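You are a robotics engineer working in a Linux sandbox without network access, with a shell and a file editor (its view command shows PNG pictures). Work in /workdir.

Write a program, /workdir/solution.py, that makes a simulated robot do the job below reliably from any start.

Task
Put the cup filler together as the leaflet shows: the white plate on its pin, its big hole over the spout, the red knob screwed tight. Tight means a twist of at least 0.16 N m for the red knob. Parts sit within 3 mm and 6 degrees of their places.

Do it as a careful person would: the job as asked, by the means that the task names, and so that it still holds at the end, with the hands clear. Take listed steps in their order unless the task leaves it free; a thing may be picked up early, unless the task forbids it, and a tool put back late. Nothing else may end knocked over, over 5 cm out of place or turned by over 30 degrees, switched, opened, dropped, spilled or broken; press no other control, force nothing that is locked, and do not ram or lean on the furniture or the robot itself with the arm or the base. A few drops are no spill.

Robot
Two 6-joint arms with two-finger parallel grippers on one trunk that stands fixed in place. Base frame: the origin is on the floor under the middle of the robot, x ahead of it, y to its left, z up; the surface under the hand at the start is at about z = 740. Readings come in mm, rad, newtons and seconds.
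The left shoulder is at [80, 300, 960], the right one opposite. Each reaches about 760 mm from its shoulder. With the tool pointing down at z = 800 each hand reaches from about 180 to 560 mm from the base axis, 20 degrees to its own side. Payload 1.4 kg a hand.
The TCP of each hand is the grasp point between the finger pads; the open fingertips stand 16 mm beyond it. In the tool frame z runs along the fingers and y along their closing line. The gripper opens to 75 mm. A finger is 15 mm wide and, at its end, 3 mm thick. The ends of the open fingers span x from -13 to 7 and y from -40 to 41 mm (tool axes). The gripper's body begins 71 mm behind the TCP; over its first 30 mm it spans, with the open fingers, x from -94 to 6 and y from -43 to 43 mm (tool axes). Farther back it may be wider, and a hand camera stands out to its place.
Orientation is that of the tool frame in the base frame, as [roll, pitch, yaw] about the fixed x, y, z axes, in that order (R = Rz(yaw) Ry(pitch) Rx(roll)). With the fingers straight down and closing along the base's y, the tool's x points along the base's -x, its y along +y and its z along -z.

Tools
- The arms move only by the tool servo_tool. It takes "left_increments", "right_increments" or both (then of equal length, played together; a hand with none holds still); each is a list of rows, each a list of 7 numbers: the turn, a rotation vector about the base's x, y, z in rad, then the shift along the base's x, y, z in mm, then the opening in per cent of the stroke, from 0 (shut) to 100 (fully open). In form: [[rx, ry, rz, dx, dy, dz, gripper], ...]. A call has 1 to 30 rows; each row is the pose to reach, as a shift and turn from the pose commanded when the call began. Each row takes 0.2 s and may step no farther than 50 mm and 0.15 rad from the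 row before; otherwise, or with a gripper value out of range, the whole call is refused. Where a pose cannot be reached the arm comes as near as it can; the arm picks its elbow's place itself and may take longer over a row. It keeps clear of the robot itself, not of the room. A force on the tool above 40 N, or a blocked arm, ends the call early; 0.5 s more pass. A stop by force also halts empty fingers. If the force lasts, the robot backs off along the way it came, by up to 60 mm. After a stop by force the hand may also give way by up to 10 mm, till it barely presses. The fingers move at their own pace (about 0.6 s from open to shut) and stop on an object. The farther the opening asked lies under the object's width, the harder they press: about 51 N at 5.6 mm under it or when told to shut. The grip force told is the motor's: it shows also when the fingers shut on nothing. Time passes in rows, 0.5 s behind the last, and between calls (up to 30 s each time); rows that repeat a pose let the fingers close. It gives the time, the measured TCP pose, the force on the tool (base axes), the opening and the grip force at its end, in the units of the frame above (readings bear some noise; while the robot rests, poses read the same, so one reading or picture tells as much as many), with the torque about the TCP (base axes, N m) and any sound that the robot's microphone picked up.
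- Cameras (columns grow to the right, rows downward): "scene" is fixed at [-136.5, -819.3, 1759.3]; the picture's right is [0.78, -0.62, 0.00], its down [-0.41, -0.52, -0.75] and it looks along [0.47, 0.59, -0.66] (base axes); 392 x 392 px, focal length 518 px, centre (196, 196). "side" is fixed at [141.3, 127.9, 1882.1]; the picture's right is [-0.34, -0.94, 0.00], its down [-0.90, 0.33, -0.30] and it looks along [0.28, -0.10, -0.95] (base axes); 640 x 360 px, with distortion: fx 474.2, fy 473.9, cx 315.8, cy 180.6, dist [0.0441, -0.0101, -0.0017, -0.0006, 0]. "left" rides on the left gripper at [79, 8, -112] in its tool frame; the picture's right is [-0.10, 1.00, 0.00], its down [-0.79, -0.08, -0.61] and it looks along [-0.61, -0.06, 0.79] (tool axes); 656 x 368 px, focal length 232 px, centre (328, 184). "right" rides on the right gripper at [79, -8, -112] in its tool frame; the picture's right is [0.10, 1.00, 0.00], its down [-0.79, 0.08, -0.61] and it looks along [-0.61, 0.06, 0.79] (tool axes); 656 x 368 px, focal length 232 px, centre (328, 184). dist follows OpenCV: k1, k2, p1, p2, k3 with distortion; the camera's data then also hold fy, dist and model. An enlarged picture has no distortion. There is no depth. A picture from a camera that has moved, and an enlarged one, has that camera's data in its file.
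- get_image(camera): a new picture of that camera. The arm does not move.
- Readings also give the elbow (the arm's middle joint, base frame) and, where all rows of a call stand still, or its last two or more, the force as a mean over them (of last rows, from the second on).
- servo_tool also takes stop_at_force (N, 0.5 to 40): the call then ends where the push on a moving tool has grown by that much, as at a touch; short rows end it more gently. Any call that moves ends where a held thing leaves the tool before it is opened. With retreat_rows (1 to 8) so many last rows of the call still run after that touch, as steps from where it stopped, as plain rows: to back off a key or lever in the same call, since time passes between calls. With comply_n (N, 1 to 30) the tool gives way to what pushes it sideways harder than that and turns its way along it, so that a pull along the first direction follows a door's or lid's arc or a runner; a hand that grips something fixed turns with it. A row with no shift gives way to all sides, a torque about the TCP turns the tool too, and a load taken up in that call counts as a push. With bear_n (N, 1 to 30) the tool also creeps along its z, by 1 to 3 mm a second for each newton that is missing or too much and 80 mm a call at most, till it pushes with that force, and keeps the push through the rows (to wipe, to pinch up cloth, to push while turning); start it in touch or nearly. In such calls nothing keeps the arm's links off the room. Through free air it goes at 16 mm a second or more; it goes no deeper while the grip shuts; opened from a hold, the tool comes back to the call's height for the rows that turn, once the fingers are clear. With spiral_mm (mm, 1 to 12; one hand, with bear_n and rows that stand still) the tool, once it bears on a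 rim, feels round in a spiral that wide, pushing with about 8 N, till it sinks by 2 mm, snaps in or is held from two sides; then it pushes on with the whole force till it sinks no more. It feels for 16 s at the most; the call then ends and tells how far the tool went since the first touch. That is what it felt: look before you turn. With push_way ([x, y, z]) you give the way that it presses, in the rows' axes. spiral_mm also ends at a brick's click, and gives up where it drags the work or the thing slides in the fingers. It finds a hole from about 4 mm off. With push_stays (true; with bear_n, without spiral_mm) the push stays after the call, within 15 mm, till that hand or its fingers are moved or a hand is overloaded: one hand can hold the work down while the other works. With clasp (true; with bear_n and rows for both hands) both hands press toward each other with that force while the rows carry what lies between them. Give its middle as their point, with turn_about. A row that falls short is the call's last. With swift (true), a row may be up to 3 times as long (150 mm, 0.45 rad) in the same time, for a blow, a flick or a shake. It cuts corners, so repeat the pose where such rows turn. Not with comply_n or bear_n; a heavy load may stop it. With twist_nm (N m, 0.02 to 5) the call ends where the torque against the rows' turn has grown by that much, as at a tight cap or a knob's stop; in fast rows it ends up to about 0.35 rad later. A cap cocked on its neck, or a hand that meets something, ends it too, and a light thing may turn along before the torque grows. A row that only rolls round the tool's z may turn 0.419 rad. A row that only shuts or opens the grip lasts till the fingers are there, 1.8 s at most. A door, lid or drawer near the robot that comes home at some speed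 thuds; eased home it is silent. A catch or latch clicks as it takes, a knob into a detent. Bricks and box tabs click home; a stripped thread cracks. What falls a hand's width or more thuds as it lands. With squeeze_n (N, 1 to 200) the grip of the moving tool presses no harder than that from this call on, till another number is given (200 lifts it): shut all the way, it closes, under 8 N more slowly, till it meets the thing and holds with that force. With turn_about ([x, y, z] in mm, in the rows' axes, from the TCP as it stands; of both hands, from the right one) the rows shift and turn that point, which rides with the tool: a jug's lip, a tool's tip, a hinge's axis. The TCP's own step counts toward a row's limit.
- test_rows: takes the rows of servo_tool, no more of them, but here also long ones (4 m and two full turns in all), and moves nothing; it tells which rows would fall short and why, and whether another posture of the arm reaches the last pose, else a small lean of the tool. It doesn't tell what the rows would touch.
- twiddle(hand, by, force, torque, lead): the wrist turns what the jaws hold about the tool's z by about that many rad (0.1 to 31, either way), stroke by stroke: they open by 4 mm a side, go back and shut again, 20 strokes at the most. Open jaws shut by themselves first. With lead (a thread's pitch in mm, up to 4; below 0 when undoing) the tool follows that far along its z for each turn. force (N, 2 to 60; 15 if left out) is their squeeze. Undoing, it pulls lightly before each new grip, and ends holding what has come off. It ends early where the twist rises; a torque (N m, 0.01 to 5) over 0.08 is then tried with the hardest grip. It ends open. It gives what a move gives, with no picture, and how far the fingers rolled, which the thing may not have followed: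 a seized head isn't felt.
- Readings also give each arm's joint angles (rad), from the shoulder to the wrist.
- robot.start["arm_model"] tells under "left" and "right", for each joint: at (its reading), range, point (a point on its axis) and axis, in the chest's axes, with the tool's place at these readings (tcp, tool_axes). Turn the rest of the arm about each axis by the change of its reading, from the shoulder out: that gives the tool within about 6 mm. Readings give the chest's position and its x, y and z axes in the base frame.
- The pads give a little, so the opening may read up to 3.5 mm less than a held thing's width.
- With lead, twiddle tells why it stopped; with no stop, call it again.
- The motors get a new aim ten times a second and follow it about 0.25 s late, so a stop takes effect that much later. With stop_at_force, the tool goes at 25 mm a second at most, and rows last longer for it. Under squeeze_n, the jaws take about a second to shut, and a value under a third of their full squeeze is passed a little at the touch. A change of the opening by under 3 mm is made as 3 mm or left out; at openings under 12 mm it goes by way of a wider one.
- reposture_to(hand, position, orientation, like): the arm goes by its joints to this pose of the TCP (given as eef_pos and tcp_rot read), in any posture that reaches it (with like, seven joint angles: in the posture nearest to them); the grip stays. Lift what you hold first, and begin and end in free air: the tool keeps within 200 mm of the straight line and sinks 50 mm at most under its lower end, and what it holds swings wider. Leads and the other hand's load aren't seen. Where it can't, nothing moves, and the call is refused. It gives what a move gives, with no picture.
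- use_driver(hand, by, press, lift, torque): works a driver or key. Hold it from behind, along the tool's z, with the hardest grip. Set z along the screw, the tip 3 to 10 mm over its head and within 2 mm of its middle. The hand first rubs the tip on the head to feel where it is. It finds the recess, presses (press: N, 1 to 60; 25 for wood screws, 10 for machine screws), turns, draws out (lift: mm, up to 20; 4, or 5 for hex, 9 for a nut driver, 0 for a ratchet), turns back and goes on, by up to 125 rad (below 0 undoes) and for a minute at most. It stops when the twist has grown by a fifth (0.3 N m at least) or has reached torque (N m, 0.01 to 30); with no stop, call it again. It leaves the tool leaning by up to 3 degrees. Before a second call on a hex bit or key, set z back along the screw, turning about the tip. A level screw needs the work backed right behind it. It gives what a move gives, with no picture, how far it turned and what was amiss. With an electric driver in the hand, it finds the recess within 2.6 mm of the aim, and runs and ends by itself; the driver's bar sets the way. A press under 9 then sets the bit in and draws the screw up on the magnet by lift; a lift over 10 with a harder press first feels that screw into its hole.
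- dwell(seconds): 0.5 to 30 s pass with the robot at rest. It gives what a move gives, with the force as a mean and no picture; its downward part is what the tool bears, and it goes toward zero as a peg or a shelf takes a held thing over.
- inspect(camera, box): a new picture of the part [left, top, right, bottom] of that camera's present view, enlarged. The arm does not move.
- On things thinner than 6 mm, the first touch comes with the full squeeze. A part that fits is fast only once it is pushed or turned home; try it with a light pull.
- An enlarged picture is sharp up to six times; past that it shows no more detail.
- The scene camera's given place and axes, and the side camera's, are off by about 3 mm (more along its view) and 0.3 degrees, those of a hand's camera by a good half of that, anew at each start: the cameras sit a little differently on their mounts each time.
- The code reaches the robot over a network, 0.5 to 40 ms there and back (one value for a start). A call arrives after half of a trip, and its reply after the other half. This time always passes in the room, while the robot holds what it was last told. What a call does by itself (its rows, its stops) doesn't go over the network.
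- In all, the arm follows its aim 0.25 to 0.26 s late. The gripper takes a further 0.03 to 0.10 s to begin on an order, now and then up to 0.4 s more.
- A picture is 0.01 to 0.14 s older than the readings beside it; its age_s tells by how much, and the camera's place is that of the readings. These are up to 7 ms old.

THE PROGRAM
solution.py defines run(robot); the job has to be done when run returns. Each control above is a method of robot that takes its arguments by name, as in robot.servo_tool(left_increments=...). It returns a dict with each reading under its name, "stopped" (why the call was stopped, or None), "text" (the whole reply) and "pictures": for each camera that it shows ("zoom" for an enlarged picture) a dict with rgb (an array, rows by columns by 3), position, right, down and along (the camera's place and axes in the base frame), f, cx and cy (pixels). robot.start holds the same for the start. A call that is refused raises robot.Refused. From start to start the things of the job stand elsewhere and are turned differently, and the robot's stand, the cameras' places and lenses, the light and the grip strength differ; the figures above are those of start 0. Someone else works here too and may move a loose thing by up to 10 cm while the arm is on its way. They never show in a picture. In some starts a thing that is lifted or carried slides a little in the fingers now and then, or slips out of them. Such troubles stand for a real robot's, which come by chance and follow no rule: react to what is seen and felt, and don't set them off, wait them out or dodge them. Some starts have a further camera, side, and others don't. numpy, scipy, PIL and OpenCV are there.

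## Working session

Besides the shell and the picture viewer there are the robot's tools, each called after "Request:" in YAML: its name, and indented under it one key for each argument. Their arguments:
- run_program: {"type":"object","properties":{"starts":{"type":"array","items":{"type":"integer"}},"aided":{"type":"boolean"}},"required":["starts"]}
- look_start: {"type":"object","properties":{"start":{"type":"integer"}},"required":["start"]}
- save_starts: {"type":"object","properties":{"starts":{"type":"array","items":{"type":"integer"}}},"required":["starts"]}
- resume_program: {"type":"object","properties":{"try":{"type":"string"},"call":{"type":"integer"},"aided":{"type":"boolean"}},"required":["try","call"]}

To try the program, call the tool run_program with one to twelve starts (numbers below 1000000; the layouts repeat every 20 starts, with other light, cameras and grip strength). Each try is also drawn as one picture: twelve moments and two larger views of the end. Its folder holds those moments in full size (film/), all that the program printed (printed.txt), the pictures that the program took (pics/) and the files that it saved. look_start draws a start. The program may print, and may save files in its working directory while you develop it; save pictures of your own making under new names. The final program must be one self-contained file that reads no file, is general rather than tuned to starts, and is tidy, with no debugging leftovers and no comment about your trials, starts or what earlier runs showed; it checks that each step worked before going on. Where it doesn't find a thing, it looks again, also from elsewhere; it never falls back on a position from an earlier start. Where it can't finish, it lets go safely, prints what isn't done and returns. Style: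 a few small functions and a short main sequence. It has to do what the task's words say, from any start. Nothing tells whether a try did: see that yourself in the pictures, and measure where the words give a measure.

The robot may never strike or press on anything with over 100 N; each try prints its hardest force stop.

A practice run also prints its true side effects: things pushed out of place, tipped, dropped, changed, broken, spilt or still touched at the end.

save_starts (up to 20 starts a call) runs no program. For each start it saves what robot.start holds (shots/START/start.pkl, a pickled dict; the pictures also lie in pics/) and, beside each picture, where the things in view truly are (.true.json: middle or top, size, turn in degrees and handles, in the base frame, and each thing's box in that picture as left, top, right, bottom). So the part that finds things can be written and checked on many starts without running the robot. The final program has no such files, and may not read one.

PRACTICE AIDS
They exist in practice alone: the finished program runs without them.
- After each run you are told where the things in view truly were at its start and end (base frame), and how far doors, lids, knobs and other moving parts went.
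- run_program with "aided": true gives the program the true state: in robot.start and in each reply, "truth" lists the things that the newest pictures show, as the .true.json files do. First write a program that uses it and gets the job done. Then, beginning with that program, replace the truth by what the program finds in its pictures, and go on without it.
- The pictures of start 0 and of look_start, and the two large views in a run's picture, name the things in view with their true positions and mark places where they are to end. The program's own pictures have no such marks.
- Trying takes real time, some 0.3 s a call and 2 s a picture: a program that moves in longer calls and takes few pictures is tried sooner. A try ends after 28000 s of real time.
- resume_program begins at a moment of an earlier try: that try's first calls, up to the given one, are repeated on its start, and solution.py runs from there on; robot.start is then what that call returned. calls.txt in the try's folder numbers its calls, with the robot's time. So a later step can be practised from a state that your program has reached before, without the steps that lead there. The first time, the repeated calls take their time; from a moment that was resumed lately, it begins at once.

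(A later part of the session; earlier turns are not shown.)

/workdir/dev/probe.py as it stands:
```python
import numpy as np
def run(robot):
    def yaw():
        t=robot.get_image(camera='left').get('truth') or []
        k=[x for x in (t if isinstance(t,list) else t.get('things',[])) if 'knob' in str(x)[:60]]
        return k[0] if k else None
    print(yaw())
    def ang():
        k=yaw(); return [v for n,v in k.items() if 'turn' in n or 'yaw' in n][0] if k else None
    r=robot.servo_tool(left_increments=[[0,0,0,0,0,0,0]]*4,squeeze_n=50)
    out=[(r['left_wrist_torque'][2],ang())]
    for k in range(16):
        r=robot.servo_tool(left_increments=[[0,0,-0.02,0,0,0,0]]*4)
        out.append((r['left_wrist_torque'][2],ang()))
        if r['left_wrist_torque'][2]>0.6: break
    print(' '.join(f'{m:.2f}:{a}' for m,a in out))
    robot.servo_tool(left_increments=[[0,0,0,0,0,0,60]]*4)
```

```bash
cd /workdir && cat > solution.py <<'E'
def run(robot):
    print([x for x in robot.get_image(camera='left')['truth'] if 'knob' in str(x)[:60] or 'wheel' in str(x)[:60]])
E
sed -n 585,612p runs/036_start165/calls.txt | tr '\n' ';'; echo; sed -n 596,604p runs/040_start165/calls.txt | tr '\n' ';'
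```

```text
585 842.4 s servo_tool;586 844.5 s servo_tool;587 848.7 s servo_tool;588 850.0 s servo_tool;589 854.0 s servo_tool;590 855.9 s servo_tool;591 860.0 s servo_tool;592 861.4 s servo_tool;593 865.3 s servo_tool;594 867.4 s servo_tool;595 869.7 s servo_tool;596 869.8 s get_image;597 869.8 s get_image;598 870.4 s inspect;599 870.4 s inspect;600 873.0 s servo_tool;601 874.9 s servo_tool;602 876.9 s servo_tool;603 877.9 s servo_tool;604 878.0 s get_image;605 878.0 s get_image;606 878.6 s inspect;607 878.6 s inspect;608 881.0 s servo_tool;609 885.1 s servo_tool;610 886.4 s servo_tool;611 888.8 s servo_tool;612 888.8 s get_image;
596 869.8 s get_image;597 869.8 s get_image;598 870.4 s inspect;599 870.4 s inspect;600 873.0 s servo_tool;601 874.9 s servo_tool;602 874.9 s get_image;603 876.5 s servo_tool;604 876.5 s get_image;
```

Request:
resume_program:
  try: "036_start165"
  call: 603
  aided: true

```text
start 165: the program ran to its end; ended at 878 s after 1 calls; force stops 0; side effects: filler knob is still touched; picture: runs/041_start165/film.png
truly, at the start (base frame, mm): orange spout middle [363.0, 127.0, 768.0], turned -66.0 degrees; white slide plate middle [586.0, 264.0, 751.0], turned -92.0 degrees; cup wheel middle [584.0, -185.0, 751.0], turned -85.0 degrees; blue dosing cup middle [457.0, -140.0, 758.0], turned -75.0 degrees; blue dosing cup middle [317.0, -140.0, 758.0], turned -99.0 degrees; blue dosing cup middle [379.0, -267.0, 758.0], turned -105.0 degrees; blue dosing cup middle [489.0, -348.0, 758.0], turned -74.0 degrees; black bridge middle [480.0, 433.0, 752.0], turned 15.0 degrees; steel hopper middle [650.0, -364.0, 786.0], turned -74.0 degrees; red knob middle [467.0, 221.0, 750.0], turned -127.0 degrees; blue clamp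 frame middle [555.0, -540.0, 758.0], turned -90.0 degrees; thumb nut middle [455.0, -580.0, 746.0], turned -90.0 degrees; frame rest middle [555.0, -540.0, 748.0], turned -90.0 degrees; cup filler leaflet middle [814.0, 141.0, 873.0], turned -100.0 degrees
truly, at the end (base frame, mm): orange spout middle [482.0, 40.0, 814.0], turned -67.0 degrees; white slide plate middle [530.0, 40.0, 856.0], turned -90.0 degrees; cup wheel middle [530.0, 40.0, 878.0], turned -90.0 degrees; blue dosing cup middle [482.0, 40.0, 870.0], turned -76.0 degrees; blue dosing cup middle [531.0, -7.0, 870.0], turned -98.0 degrees; blue dosing cup middle [529.0, 89.0, 870.0], turned -106.0 degrees; blue dosing cup middle [579.0, 40.0, 870.0], turned -79.0 degrees; black bridge middle [480.0, 433.0, 752.0], turned 15.0 degrees; steel hopper middle [650.0, -364.0, 786.0], turned -74.0 degrees; red knob middle [530.0, 40.0, 899.0], turned -125.0 degrees; cup filler leaflet middle [814.0, 141.0, 873.0], turned -100.0 degrees
[{'name': 'cup wheel', 'centre': [530.0, 40.0, 878.0], 'size': [152.0, 152.0, 22.0], 'yaw': -90.0, 'tilt': 0, 'foot_top_z': [867.0, 889.0]}, {'name': 'red knob', 'centre': [530.0, 40.0, 899.0], 'size': [32.0, 32.0, 20.0], 'yaw': -125.0, 'tilt': 0, 'foot_top_z': [889.0, 909.0]}]
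```

```bash
cd /workdir && cp dev/final.py solution.py
```

```text
(no output)
```

```bash
cd /workdir && grep -v "^    print(yaw())" dev/probe.py > solution.py; for p in 164:709 159:656; do n=${p%:*}; k=${p#*:}; sed -n "$((k+6)),$((k+11))p" runs/036_start$n/calls.txt | tr '\n' ';'; echo; done
```

```text
715 950.7 s inspect;716 952.8 s servo_tool;717 956.9 s servo_tool;718 958.3 s servo_tool;719 960.6 s servo_tool;720 960.6 s get_image;
662 845.3 s inspect;663 847.3 s servo_tool;664 851.5 s servo_tool;665 853.2 s servo_tool;666 855.5 s servo_tool;667 855.5 s get_image;
```

Request:
resume_program:
  try: "036_start165"
  call: 609
  aided: true

```text
start 165: the program ran to its end; ended at 891 s after 7 calls; force stops 0; side effects: none; picture: runs/042_start165/film.png
truly, at the start (base frame, mm): orange spout middle [363.0, 127.0, 768.0], turned -66.0 degrees; white slide plate middle [586.0, 264.0, 751.0], turned -92.0 degrees; cup wheel middle [584.0, -185.0, 751.0], turned -85.0 degrees; blue dosing cup middle [457.0, -140.0, 758.0], turned -75.0 degrees; blue dosing cup middle [317.0, -140.0, 758.0], turned -99.0 degrees; blue dosing cup middle [379.0, -267.0, 758.0], turned -105.0 degrees; blue dosing cup middle [489.0, -348.0, 758.0], turned -74.0 degrees; black bridge middle [480.0, 433.0, 752.0], turned 15.0 degrees; steel hopper middle [650.0, -364.0, 786.0], turned -74.0 degrees; red knob middle [467.0, 221.0, 750.0], turned -127.0 degrees; blue clamp frame middle [555.0, -540.0, 758.0], turned -90.0 degrees; thumb nut middle [455.0, -580.0, 746.0], turned -90.0 degrees; frame rest middle [555.0, -540.0, 748.0], turned -90.0 degrees; cup filler leaflet middle [814.0, 141.0, 873.0], turned -100.0 degrees
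truly, at the end (base frame, mm): orange spout middle [482.0, 40.0, 814.0], turned -67.0 degrees; white slide plate middle [530.0, 40.0, 856.0], turned -90.0 degrees; cup wheel middle [530.0, 40.0, 878.0], turned -90.0 degrees; blue dosing cup middle [482.0, 40.0, 870.0], turned -76.0 degrees; blue dosing cup middle [531.0, -7.0, 870.0], turned -98.0 degrees; blue dosing cup middle [529.0, 89.0, 870.0], turned -106.0 degrees; blue dosing cup middle [579.0, 40.0, 870.0], turned -79.0 degrees; black bridge middle [480.0, 433.0, 752.0], turned 15.0 degrees; steel hopper middle [650.0, -364.0, 786.0], turned -74.0 degrees; red knob middle [530.0, 40.0, 899.0], turned -128.0 degrees; cup filler leaflet middle [814.0, 141.0, 873.0], turned -100.0 degrees
0.20:-128.0 0.53:-128.0 0.80:-128.0
```

Request:
resume_program:
  try: "036_start164"
  call: 717
  aided: true

```text
start 164: the program ran to its end; ended at 983 s after 35 calls; force stops 0; side effects: none; picture: runs/043_start164/film.png
truly, at the start (base frame, mm): orange spout middle [383.0, 107.0, 768.0], turned -84.0 degrees; white slide plate middle [571.0, 284.0, 751.0], turned -86.0 degrees; cup wheel middle [603.0, -168.0, 751.0], turned -99.0 degrees; blue dosing cup middle [441.0, -105.0, 758.0], turned -80.0 degrees; blue dosing cup middle [339.0, -134.0, 758.0], turned -80.0 degrees; blue dosing cup middle [347.0, -212.0, 758.0], turned -75.0 degrees; blue dosing cup middle [500.0, -372.0, 758.0], turned -63.0 degrees; black bridge middle [511.0, 462.0, 752.0], turned 3.0 degrees; steel hopper middle [674.0, -350.0, 786.0], turned -53.0 degrees; red knob middle [367.0, 267.0, 750.0], turned -104.0 degrees; blue clamp frame middle [555.0, -540.0, 758.0], turned -90.0 degrees; thumb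 nut middle [455.0, -580.0, 746.0], turned -90.0 degrees; frame rest middle [555.0, -540.0, 748.0], turned -90.0 degrees; cup filler leaflet middle [790.0, 154.0, 873.0], turned -95.0 degrees
truly, at the end (base frame, mm): orange spout middle [481.0, 40.0, 814.0], turned -81.0 degrees; white slide plate middle [530.0, 40.0, 856.0], turned -90.0 degrees; cup wheel middle [530.0, 40.0, 878.0], turned -89.0 degrees; blue dosing cup middle [531.0, -7.0, 870.0], turned -80.0 degrees; blue dosing cup middle [482.0, 39.0, 870.0], turned -83.0 degrees; blue dosing cup middle [529.0, 88.0, 870.0], turned -77.0 degrees; blue dosing cup middle [578.0, 40.0, 870.0], turned -61.0 degrees; black bridge middle [511.0, 462.0, 752.0], turned 3.0 degrees; steel hopper middle [674.0, -350.0, 786.0], turned -53.0 degrees; red knob middle [530.0, 40.0, 899.0], turned -112.0 degrees; cup filler leaflet middle [790.0, 154.0, 873.0], turned -95.0 degrees
0.16:-112.0 0.29:-112.0 0.23:-112.0 0.17:-112.0 0.25:-112.0 0.18:-112.0 0.18:-112.0 0.07:-112.0 0.09:-112.0 0.07:-112.0 0.00:-112.0 -0.07:-112.0 -0.05:-112.0 0.01:-112.0 0.27:-112.0 0.28:-112.0 0.52:-112.0
```

Request:
resume_program:
  try: "036_start159"
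  call: 664
  aided: true

```text
start 159: the program ran to its end; ended at 876 s after 35 calls; force stops 0; side effects: none; picture: runs/044_start159/film.png
truly, at the start (base frame, mm): orange spout middle [355.0, 108.0, 768.0], turned -80.0 degrees; white slide plate middle [582.0, 286.0, 751.0], turned -97.0 degrees; cup wheel middle [668.0, -191.0, 751.0], turned -81.0 degrees; blue dosing cup middle [515.0, -128.0, 758.0], turned -84.0 degrees; blue dosing cup middle [393.0, -170.0, 758.0], turned -79.0 degrees; blue dosing cup middle [418.0, -304.0, 758.0], turned -124.0 degrees; blue dosing cup middle [518.0, -278.0, 758.0], turned -121.0 degrees; black bridge middle [502.0, 434.0, 752.0], turned -8.0 degrees; steel hopper middle [673.0, -355.0, 786.0], turned -68.0 degrees; red knob middle [383.0, 286.0, 750.0], turned -117.0 degrees; blue clamp frame middle [555.0, -540.0, 758.0], turned -90.0 degrees; thumb nut middle [455.0, -580.0, 746.0], turned -90.0 degrees; frame rest middle [555.0, -540.0, 748.0], turned -90.0 degrees; cup filler leaflet middle [803.0, 126.0, 873.0], turned -93.0 degrees
truly, at the end (base frame, mm): orange spout middle [482.0, 40.0, 814.0], turned -77.0 degrees; white slide plate middle [529.0, 40.0, 856.0], turned -90.0 degrees; cup wheel middle [530.0, 40.0, 878.0], turned -90.0 degrees; blue dosing cup middle [530.0, -8.0, 870.0], turned -86.0 degrees; blue dosing cup middle [578.0, 39.0, 870.0], turned -77.0 degrees; blue dosing cup middle [482.0, 40.0, 870.0], turned -127.0 degrees; blue dosing cup middle [529.0, 88.0, 870.0], turned -122.0 degrees; black bridge middle [502.0, 434.0, 752.0], turned -8.0 degrees; steel hopper middle [673.0, -355.0, 786.0], turned -68.0 degrees; red knob middle [530.0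, 40.0, 899.0], turned -120.0 degrees; cup filler leaflet middle [803.0, 126.0, 873.0], turned -93.0 degrees
0.04:-120.0 0.03:-120.0 0.03:-120.0 0.01:-120.0 0.01:-120.0 0.06:-120.0 0.04:-120.0 0.03:-120.0 0.00:-120.0 0.03:-120.0 -0.01:-120.0 0.03:-120.0 0.05:-120.0 0.03:-120.0 0.03:-120.0 0.01:-120.0 0.05:-120.0
```

```bash
cd /workdir && cp dev/final.py solution.py && cmp solution.py runs/036_start165/solution.py && echo "solution.py = the file of the last 12 tries"
```

```text
solution.py = the file of the last 12 tries
```

```bash
cd /workdir && cat > solution.py <<'E'
def run(robot):
    def ang(): return [x for x in robot.get_image(camera='left')['truth'] if 'knob' in x['name']][0]['yaw']
    def s(r): return f"{r['left_wrist_torque'][2]:.2f}/{r['left_finger_gap']}/{r['left_tcp_rot'][2]:.2f}:{ang():.0f}"
    out=[s(robot.start),s(robot.servo_tool(left_increments=[[0,0,0,0,0,0,0]]*4,squeeze_n=50))]
    for k in range(20):
        r=robot.servo_tool(left_increments=[[0,0,-0.04,0,0,0,0]]*4); out.append(s(r))
        if r['left_wrist_torque'][2]>0.5: break
    print(' '.join(out))
    robot.servo_tool(left_increments=[[0,0,0,0,0,0,60]]*4)
E
```

```text
(no output)
```

Request:
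resume_program:
  try: "036_start159"
  call: 664
  aided: true

```text
start 159: the program ran to its end; ended at 882 s after 44 calls; force stops 0; side effects: filler knob is still touched; picture: runs/045_start159/film.png
truly, at the start (base frame, mm): orange spout middle [355.0, 108.0, 768.0], turned -80.0 degrees; white slide plate middle [582.0, 286.0, 751.0], turned -97.0 degrees; cup wheel middle [668.0, -191.0, 751.0], turned -81.0 degrees; blue dosing cup middle [515.0, -128.0, 758.0], turned -84.0 degrees; blue dosing cup middle [393.0, -170.0, 758.0], turned -79.0 degrees; blue dosing cup middle [418.0, -304.0, 758.0], turned -124.0 degrees; blue dosing cup middle [518.0, -278.0, 758.0], turned -121.0 degrees; black bridge middle [502.0, 434.0, 752.0], turned -8.0 degrees; steel hopper middle [673.0, -355.0, 786.0], turned -68.0 degrees; red knob middle [383.0, 286.0, 750.0], turned -117.0 degrees; blue clamp frame middle [555.0, -540.0, 758.0], turned -90.0 degrees; thumb nut middle [455.0, -580.0, 746.0], turned -90.0 degrees; frame rest middle [555.0, -540.0, 748.0], turned -90.0 degrees; cup filler leaflet middle [803.0, 126.0, 873.0], turned -93.0 degrees
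truly, at the end (base frame, mm): orange spout middle [482.0, 40.0, 814.0], turned -77.0 degrees; white slide plate middle [529.0, 40.0, 856.0], turned -90.0 degrees; cup wheel middle [530.0, 40.0, 878.0], turned -90.0 degrees; blue dosing cup middle [530.0, -8.0, 870.0], turned -86.0 degrees; blue dosing cup middle [578.0, 39.0, 870.0], turned -77.0 degrees; blue dosing cup middle [482.0, 40.0, 870.0], turned -127.0 degrees; blue dosing cup middle [529.0, 88.0, 870.0], turned -122.0 degrees; black bridge middle [502.0, 434.0, 752.0], turned -8.0 degrees; steel hopper middle [673.0, -355.0, 786.0], turned -68.0 degrees; red knob middle [530.0, 40.0, 899.0], turned -120.0 degrees; cup filler leaflet middle [803.0, 126.0, 873.0], turned -93.0 degrees
0.05/26.5/2.56:-120 0.04/0.0/2.55:-120 0.05/0.0/2.51:-120 0.04/0.0/2.47:-120 0.06/0.0/2.43:-120 -0.01/0.0/2.39:-120 0.02/0.0/2.35:-120 0.01/0.0/2.31:-120 -0.01/0.0/2.27:-120 0.04/0.0/2.23:-120 0.02/0.0/2.19:-120 0.01/0.0/2.15:-120 0.02/0.0/2.11:-120 0.03/0.0/2.07:-120 0.00/0.0/2.03:-120 0.03/0.0/1.99:-120 0.05/0.0/1.95:-120 0.04/0.0/1.91:-120 0.01/0.0/1.87:-120 0.02/0.0/1.83:-120 0.04/0.0/1.79:-120 0.01/0.0/1.75:-120
```

```bash
cd /workdir && cp dev/final.py solution.py && cmp solution.py runs/036_start165/solution.py && echo "solution.py = the file of the last 12 tries"
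```

```text
solution.py = the file of the last 12 tries
```

```bash
cd /workdir && cat > dev/probe2.py <<'E'
def run(robot):
    def ang(): return [x for x in robot.get_image(camera='left')['truth'] if 'knob' in x['name']][0]['yaw']
    def s(r): return f"{r['left_wrist_torque'][2]:.2f}:{ang():.0f}"
    out=[s(robot.start),s(robot.servo_tool(left_increments=[[0,0,0,0,0,0,0]]*4,squeeze_n=50))]
    for k in range(30):
        r=robot.servo_tool(left_increments=[[0,0,-0.025,0,0,0,0]]*4); out.append(s(r))
        if r['left_wrist_torque'][2]>0.5: break
    print(' '.join(out),'gap',r['left_finger_gap'])
    robot.servo_tool(left_increments=[[0,0,0,0,0,0,60]]*4)
E
cp dev/probe2.py solution.py
```

```text
(no output)
```

Request:
resume_program:
  try: "036_start159"
  call: 656
  aided: true

```text
start 159: the program ran to its end; ended at 846 s after 8 calls; force stops 0; side effects: none; picture: runs/046_start159/film.png
truly, at the start (base frame, mm): orange spout middle [355.0, 108.0, 768.0], turned -80.0 degrees; white slide plate middle [582.0, 286.0, 751.0], turned -97.0 degrees; cup wheel middle [668.0, -191.0, 751.0], turned -81.0 degrees; blue dosing cup middle [515.0, -128.0, 758.0], turned -84.0 degrees; blue dosing cup middle [393.0, -170.0, 758.0], turned -79.0 degrees; blue dosing cup middle [418.0, -304.0, 758.0], turned -124.0 degrees; blue dosing cup middle [518.0, -278.0, 758.0], turned -121.0 degrees; black bridge middle [502.0, 434.0, 752.0], turned -8.0 degrees; steel hopper middle [673.0, -355.0, 786.0], turned -68.0 degrees; red knob middle [383.0, 286.0, 750.0], turned -117.0 degrees; blue clamp frame middle [555.0, -540.0, 758.0], turned -90.0 degrees; thumb nut middle [455.0, -580.0, 746.0], turned -90.0 degrees; frame rest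 middle [555.0, -540.0, 748.0], turned -90.0 degrees; cup filler leaflet middle [803.0, 126.0, 873.0], turned -93.0 degrees
truly, at the end (base frame, mm): orange spout middle [482.0, 40.0, 814.0], turned -77.0 degrees; white slide plate middle [529.0, 40.0, 856.0], turned -90.0 degrees; cup wheel middle [530.0, 40.0, 878.0], turned -90.0 degrees; blue dosing cup middle [530.0, -8.0, 870.0], turned -86.0 degrees; blue dosing cup middle [578.0, 39.0, 870.0], turned -77.0 degrees; blue dosing cup middle [482.0, 40.0, 870.0], turned -127.0 degrees; blue dosing cup middle [529.0, 88.0, 870.0], turned -122.0 degrees; black bridge middle [502.0, 434.0, 752.0], turned -8.0 degrees; steel hopper middle [673.0, -355.0, 786.0], turned -68.0 degrees; red knob middle [530.0, 40.0, 899.0], turned -120.0 degrees; cup filler leaflet middle [803.0, 126.0, 873.0], turned -93.0 degrees
-0.04:-120 -0.06:-120 0.43:-120 0.55:-120 gap 30.9
```

Request:
resume_program:
  try: "036_start154"
  call: 628
  aided: true

```text
start 154: the program ran to its end; ended at 894 s after 18 calls; force stops 0; side effects: none; picture: runs/047_start154/film.png
truly, at the start (base frame, mm): orange spout middle [407.0, 228.0, 768.0], turned -97.0 degrees; white slide plate middle [583.0, 280.0, 751.0], turned -89.0 degrees; cup wheel middle [571.0, -177.0, 751.0], turned -77.0 degrees; blue dosing cup middle [416.0, -73.0, 758.0], turned -62.0 degrees; blue dosing cup middle [361.0, -198.0, 758.0], turned -122.0 degrees; blue dosing cup middle [429.0, -301.0, 758.0], turned -97.0 degrees; blue dosing cup middle [520.0, -323.0, 758.0], turned -75.0 degrees; black bridge middle [479.0, 449.0, 752.0], turned 7.0 degrees; steel hopper middle [642.0, -345.0, 786.0], turned -100.0 degrees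; red knob middle [394.0, 314.0, 750.0], turned -89.0 degrees; blue clamp frame middle [555.0, -540.0, 758.0], turned -90.0 degrees; thumb nut middle [455.0, -580.0, 746.0], turned -90.0 degrees; frame rest middle [555.0, -540.0, 748.0], turned -90.0 degrees
truly, at the end (base frame, mm): orange spout middle [482.0, 40.0, 814.0], turned -108.0 degrees; white slide plate middle [530.0, 40.0, 856.0], turned -90.0 degrees; cup wheel middle [530.0, 40.0, 878.0], turned -89.0 degrees; blue dosing cup middle [530.0, 88.0, 870.0], turned -60.0 degrees; blue dosing cup middle [531.0, -8.0, 870.0], turned -125.0 degrees; blue dosing cup middle [579.0, 41.0, 870.0], turned -97.0 degrees; blue dosing cup middle [483.0, 40.0, 870.0], turned -79.0 degrees; black bridge middle [479.0, 449.0, 752.0], turned 7.0 degrees; steel hopper middle [642.0, -345.0, 786.0], turned -100.0 degrees; red knob middle [530.0, 40.0, 899.0], turned -82.0 degrees; cup filler leaflet middle [826.0, -9.0, 873.0], turned -81.0 degrees
0.00:-77 -0.04:-77 0.27:-77 0.26:-78 0.20:-79 0.26:-80 0.23:-82 0.41:-82 0.55:-82 gap 30.8
```

Request:
resume_program:
  try: "036_start155"
  call: 588
  aided: true

```text
start 155: the program ran to its end; ended at 824 s after 30 calls; force stops 0; side effects: none; picture: runs/048_start155/film.png
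truly, at the start (base frame, mm): orange spout middle [339.0, 157.0, 768.0], turned -88.0 degrees; white slide plate middle [587.0, 235.0, 751.0], turned -66.0 degrees; cup wheel middle [607.0, -173.0, 751.0], turned -79.0 degrees; blue dosing cup middle [432.0, -140.0, 758.0], turned -61.0 degrees; blue dosing cup middle [324.0, -109.0, 758.0], turned -118.0 degrees; blue dosing cup middle [385.0, -235.0, 758.0], turned -69.0 degrees; blue dosing cup middle [469.0, -228.0, 758.0], turned -106.0 degrees; black bridge middle [513.0, 440.0, 752.0], turned -2.0 degrees; steel hopper middle [649.0, -332.0, 786.0], turned -92.0 degrees; red knob middle [377.0, 241.0, 750.0], turned -103.0 degrees; blue clamp frame middle [555.0, -540.0, 758.0], turned -90.0 degrees; thumb nut middle [455.0, -580.0, 746.0], turned -90.0 degrees; frame rest middle [555.0, -540.0, 748.0], turned -90.0 degrees
truly, at the end (base frame, mm): orange spout middle [482.0, 39.0, 814.0], turned -90.0 degrees; white slide plate middle [530.0, 40.0, 856.0], turned -90.0 degrees; cup wheel middle [530.0, 40.0, 878.0], turned -90.0 degrees; blue dosing cup middle [483.0, 40.0, 870.0], turned -64.0 degrees; blue dosing cup middle [531.0, 87.0, 870.0], turned -118.0 degrees; blue dosing cup middle [531.0, -8.0, 870.0], turned -69.0 degrees; blue dosing cup middle [578.0, 40.0, 870.0], turned -107.0 degrees; black bridge middle [513.0, 440.0, 752.0], turned -2.0 degrees; steel hopper middle [649.0, -332.0, 786.0], turned -92.0 degrees; red knob middle [530.0, 40.0, 899.0], turned -113.0 degrees; cup filler leaflet middle [820.0, -51.0, 873.0], turned -92.0 degrees
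0.01:-113 -0.03:-113 0.02:-113 0.24:-113 0.26:-113 0.10:-113 0.14:-113 0.04:-113 0.10:-113 0.16:-113 -0.13:-113 0.22:-113 0.25:-113 0.48:-113 0.60:-113 gap 28.9
```

Request:
resume_program:
  try: "036_start156"
  call: 656
  aided: true

```text
start 156: the program ran to its end; ended at 923 s after 30 calls; force stops 0; side effects: none; picture: runs/049_start156/film.png
truly, at the start (base frame, mm): orange spout middle [404.0, 130.0, 768.0], turned -97.0 degrees; white slide plate middle [578.0, 246.0, 751.0], turned -92.0 degrees; cup wheel middle [653.0, -203.0, 751.0], turned -93.0 degrees; blue dosing cup middle [387.0, -28.0, 758.0], turned -56.0 degrees; blue dosing cup middle [307.0, -124.0, 758.0], turned -60.0 degrees; blue dosing cup middle [451.0, -152.0, 758.0], turned -90.0 degrees; blue dosing cup middle [520.0, -376.0, 758.0], turned -94.0 degrees; black bridge middle [478.0, 433.0, 752.0], turned 8.0 degrees; steel hopper middle [654.0, -358.0, 786.0], turned -77.0 degrees; red knob middle [418.0, 316.0, 750.0], turned -51.0 degrees; blue clamp frame middle [555.0, -540.0, 758.0], turned -90.0 degrees; thumb nut middle [455.0, -580.0, 746.0], turned -90.0 degrees; frame rest middle [555.0, -540.0, 748.0], turned -90.0 degrees; cup filler leaflet middle [804.0, 140.0, 873.0], turned -85.0 degrees
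truly, at the end (base frame, mm): orange spout middle [482.0, 39.0, 814.0], turned -99.0 degrees; white slide plate middle [530.0, 41.0, 856.0], turned -90.0 degrees; cup wheel middle [530.0, 40.0, 878.0], turned -89.0 degrees; blue dosing cup middle [578.0, 41.0, 870.0], turned -58.0 degrees; blue dosing cup middle [531.0, -8.0, 870.0], turned -58.0 degrees; blue dosing cup middle [529.0, 89.0, 870.0], turned -90.0 degrees; blue dosing cup middle [483.0, 39.0, 870.0], turned -91.0 degrees; black bridge middle [478.0, 433.0, 752.0], turned 8.0 degrees; steel hopper middle [654.0, -358.0, 786.0], turned -77.0 degrees; red knob middle [530.0, 40.0, 899.0], turned -67.0 degrees; cup filler leaflet middle [804.0, 140.0, 873.0], turned -85.0 degrees
-0.06:-65 -0.07:-65 0.22:-65 0.12:-65 0.20:-65 0.13:-65 0.11:-65 0.00:-65 0.13:-65 0.25:-65 0.24:-65 0.28:-66 0.28:-68 0.47:-68 0.53:-68 gap 28.9
```

Request:
resume_program:
  try: "036_start158"
  call: 605
  aided: true

```text
start 158: the program ran to its end; ended at 823 s after 28 calls; force stops 0; side effects: none; picture: runs/050_start158/film.png
truly, at the start (base frame, mm): orange spout middle [407.0, 214.0, 768.0], turned -66.0 degrees; white slide plate middle [563.0, 289.0, 751.0], turned -91.0 degrees; cup wheel middle [569.0, -178.0, 751.0], turned -100.0 degrees; blue dosing cup middle [382.0, -72.0, 758.0], turned -116.0 degrees; blue dosing cup middle [406.0, -181.0, 758.0], turned -103.0 degrees; blue dosing cup middle [418.0, -281.0, 758.0], turned -64.0 degrees; blue dosing cup middle [523.0, -315.0, 758.0], turned -118.0 degrees; black bridge middle [434.0, 424.0, 752.0], turned -4.0 degrees; steel hopper middle [703.0, -370.0, 786.0], turned -86.0 degrees; red knob middle [438.0, 300.0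, 750.0], turned -112.0 degrees; blue clamp frame middle [555.0, -540.0, 758.0], turned -90.0 degrees; thumb nut middle [455.0, -580.0, 746.0], turned -90.0 degrees; frame rest middle [555.0, -540.0, 748.0], turned -90.0 degrees
truly, at the end (base frame, mm): orange spout middle [482.0, 40.0, 814.0], turned -69.0 degrees; white slide plate middle [531.0, 40.0, 856.0], turned -90.0 degrees; cup wheel middle [530.0, 40.0, 878.0], turned -90.0 degrees; blue dosing cup middle [579.0, 40.0, 870.0], turned -115.0 degrees; blue dosing cup middle [483.0, 40.0, 870.0], turned -106.0 degrees; blue dosing cup middle [531.0, -8.0, 870.0], turned -67.0 degrees; blue dosing cup middle [530.0, 88.0, 870.0], turned -115.0 degrees; black bridge middle [434.0, 424.0, 752.0], turned -4.0 degrees; steel hopper middle [703.0, -370.0, 786.0], turned -86.0 degrees; red knob middle [530.0, 40.0, 899.0], turned -112.0 degrees; cup filler leaflet middle [825.0, -14.0, 873.0], turned -104.0 degrees
-0.03:-112 -0.06:-112 0.14:-112 0.19:-112 0.37:-112 0.17:-112 0.05:-112 -0.04:-112 0.01:-112 -0.20:-112 0.23:-112 0.35:-112 0.49:-112 0.67:-112 gap 28.4
```

Request:
resume_program:
  try: "036_start160"
  call: 612
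  aided: true

```text
start 160: the program ran to its end; ended at 833 s after 12 calls; force stops 0; side effects: none; picture: runs/051_start160/film.png
truly, at the start (base frame, mm): orange spout middle [453.0, 249.0, 768.0], turned -100.0 degrees; white slide plate middle [600.0, 279.0, 751.0], turned -81.0 degrees; cup wheel middle [559.0, -193.0, 751.0], turned -91.0 degrees; blue dosing cup middle [426.0, -93.0, 758.0], turned -121.0 degrees; blue dosing cup middle [433.0, -192.0, 758.0], turned -78.0 degrees; blue dosing cup middle [413.0, -316.0, 758.0], turned -74.0 degrees; blue dosing cup middle [503.0, -333.0, 758.0], turned -113.0 degrees; black bridge middle [549.0, 451.0, 752.0], turned 18.0 degrees; steel hopper middle [614.0, -349.0, 786.0], turned -81.0 degrees; red knob middle [353.0, 178.0, 750.0], turned -96.0 degrees; blue clamp frame middle [555.0, -540.0, 758.0], turned -90.0 degrees; thumb nut middle [455.0, -580.0, 746.0], turned -90.0 degrees; frame rest middle [555.0, -540.0, 748.0], turned -90.0 degrees
truly, at the end (base frame, mm): orange spout middle [482.0, 40.0, 814.0], turned -103.0 degrees; white slide plate middle [530.0, 41.0, 856.0], turned -90.0 degrees; cup wheel middle [530.0, 40.0, 878.0], turned -90.0 degrees; blue dosing cup middle [530.0, 89.0, 870.0], turned -120.0 degrees; blue dosing cup middle [579.0, 40.0, 870.0], turned -78.0 degrees; blue dosing cup middle [530.0, -8.0, 870.0], turned -72.0 degrees; blue dosing cup middle [483.0, 41.0, 870.0], turned -116.0 degrees; black bridge middle [549.0, 451.0, 752.0], turned 18.0 degrees; steel hopper middle [614.0, -349.0, 786.0], turned -81.0 degrees; red knob middle [530.0, 40.0, 899.0], turned -82.0 degrees; cup filler leaflet middle [830.0, 141.0, 873.0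], turned -86.0 degrees
-0.03:-79 -0.02:-79 0.20:-79 0.28:-80 0.24:-81 0.54:-82 gap 30.7
```

Request:
resume_program:
  try: "036_start162"
  call: 590
  aided: true

```text
start 162: the program ran to its end; ended at 829 s after 30 calls; force stops 0; side effects: none; picture: runs/052_start162/film.png
truly, at the start (base frame, mm): orange spout middle [396.0, 156.0, 768.0], turned -57.0 degrees; white slide plate middle [589.0, 257.0, 751.0], turned -95.0 degrees; cup wheel middle [589.0, -157.0, 751.0], turned -103.0 degrees; blue dosing cup middle [330.0, -86.0, 758.0], turned -109.0 degrees; blue dosing cup middle [411.0, -220.0, 758.0], turned -99.0 degrees; blue dosing cup middle [330.0, -289.0, 758.0], turned -91.0 degrees; blue dosing cup middle [422.0, -309.0, 758.0], turned -113.0 degrees; black bridge middle [525.0, 465.0, 752.0], turned -14.0 degrees; steel hopper middle [635.0, -348.0, 786.0], turned -58.0 degrees; red knob middle [408.0, 246.0, 750.0], turned -59.0 degrees; blue clamp frame middle [555.0, -540.0, 758.0], turned -90.0 degrees; thumb nut middle [455.0, -580.0, 746.0], turned -90.0 degrees; frame rest middle [555.0, -540.0, 748.0], turned -90.0 degrees; cup filler leaflet middle [806.0, 101.0, 873.0], turned -90.0 degrees
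truly, at the end (base frame, mm): orange spout middle [481.0, 40.0, 814.0], turned -57.0 degrees; white slide plate middle [530.0, 40.0, 856.0], turned -90.0 degrees; cup wheel middle [530.0, 40.0, 878.0], turned -90.0 degrees; blue dosing cup middle [531.0, 88.0, 870.0], turned -107.0 degrees; blue dosing cup middle [578.0, 40.0, 870.0], turned -101.0 degrees; blue dosing cup middle [482.0, 39.0, 870.0], turned -94.0 degrees; blue dosing cup middle [530.0, -8.0, 870.0], turned -116.0 degrees; black bridge middle [525.0, 465.0, 752.0], turned -14.0 degrees; steel hopper middle [635.0, -348.0, 786.0], turned -58.0 degrees; red knob middle [530.0, 40.0, 899.0], turned -68.0 degrees; cup filler leaflet middle [806.0, 101.0, 873.0], turned -90.0 degrees
-0.01:-68 -0.04:-68 0.19:-68 0.26:-68 0.29:-68 0.15:-68 0.21:-68 0.14:-68 0.15:-68 0.26:-68 0.21:-68 0.21:-68 0.27:-68 0.35:-68 0.69:-68 gap 28.8
```

Request:
resume_program:
  try: "036_start163"
  call: 594
  aided: true

```text
start 163: the program ran to its end; ended at 811 s after 8 calls; force stops 0; side effects: none; picture: runs/053_start163/film.png
truly, at the start (base frame, mm): orange spout middle [366.0, 201.0, 768.0], turned -75.0 degrees; white slide plate middle [573.0, 275.0, 751.0], turned -85.0 degrees; cup wheel middle [600.0, -207.0, 751.0], turned -91.0 degrees; blue dosing cup middle [381.0, -107.0, 758.0], turned -88.0 degrees; blue dosing cup middle [459.0, -109.0, 758.0], turned -79.0 degrees; blue dosing cup middle [477.0, -219.0, 758.0], turned -78.0 degrees; blue dosing cup middle [467.0, -300.0, 758.0], turned -120.0 degrees; black bridge middle [538.0, 427.0, 752.0], turned 3.0 degrees; steel hopper middle [656.0, -370.0, 786.0], turned -92.0 degrees; red knob middle [415.0,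 327.0, 750.0], turned -84.0 degrees; blue clamp frame middle [555.0, -540.0, 758.0], turned -90.0 degrees; thumb nut middle [455.0, -580.0, 746.0], turned -90.0 degrees; frame rest middle [555.0, -540.0, 748.0], turned -90.0 degrees
truly, at the end (base frame, mm): orange spout middle [482.0, 40.0, 814.0], turned -74.0 degrees; white slide plate middle [530.0, 40.0, 856.0], turned -90.0 degrees; cup wheel middle [530.0, 40.0, 878.0], turned -89.0 degrees; blue dosing cup middle [531.0, -8.0, 870.0], turned -86.0 degrees; blue dosing cup middle [483.0, 40.0, 870.0], turned -77.0 degrees; blue dosing cup middle [531.0, 87.0, 870.0], turned -76.0 degrees; blue dosing cup middle [579.0, 40.0, 870.0], turned -117.0 degrees; black bridge middle [538.0, 427.0, 752.0], turned 3.0 degrees; steel hopper middle [656.0, -370.0, 786.0], turned -92.0 degrees; red knob middle [530.0, 40.0, 899.0], turned -83.0 degrees; cup filler leaflet middle [800.0, 79.0, 873.0], turned -88.0 degrees
-0.01:-83 0.02:-83 0.46:-83 0.56:-83 gap 30.7
```

```bash
cd /workdir && cp dev/final.py solution.py && cmp solution.py runs/036_start165/solution.py && echo "solution.py = the file of the last 12 tries"
```

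```text
solution.py = the file of the last 12 tries
```

```bash
cd /workdir && cmp solution.py runs/036_start165/solution.py && echo "identical to the tested file" && python3 -m py_compile solution.py && echo "compiles" && wc -l solution.py && grep -nE "truth|open\(|pickle|imwrite|np\.save" solution.py | head
```

```text
identical to the tested file
compiles
1489 solution.py
```

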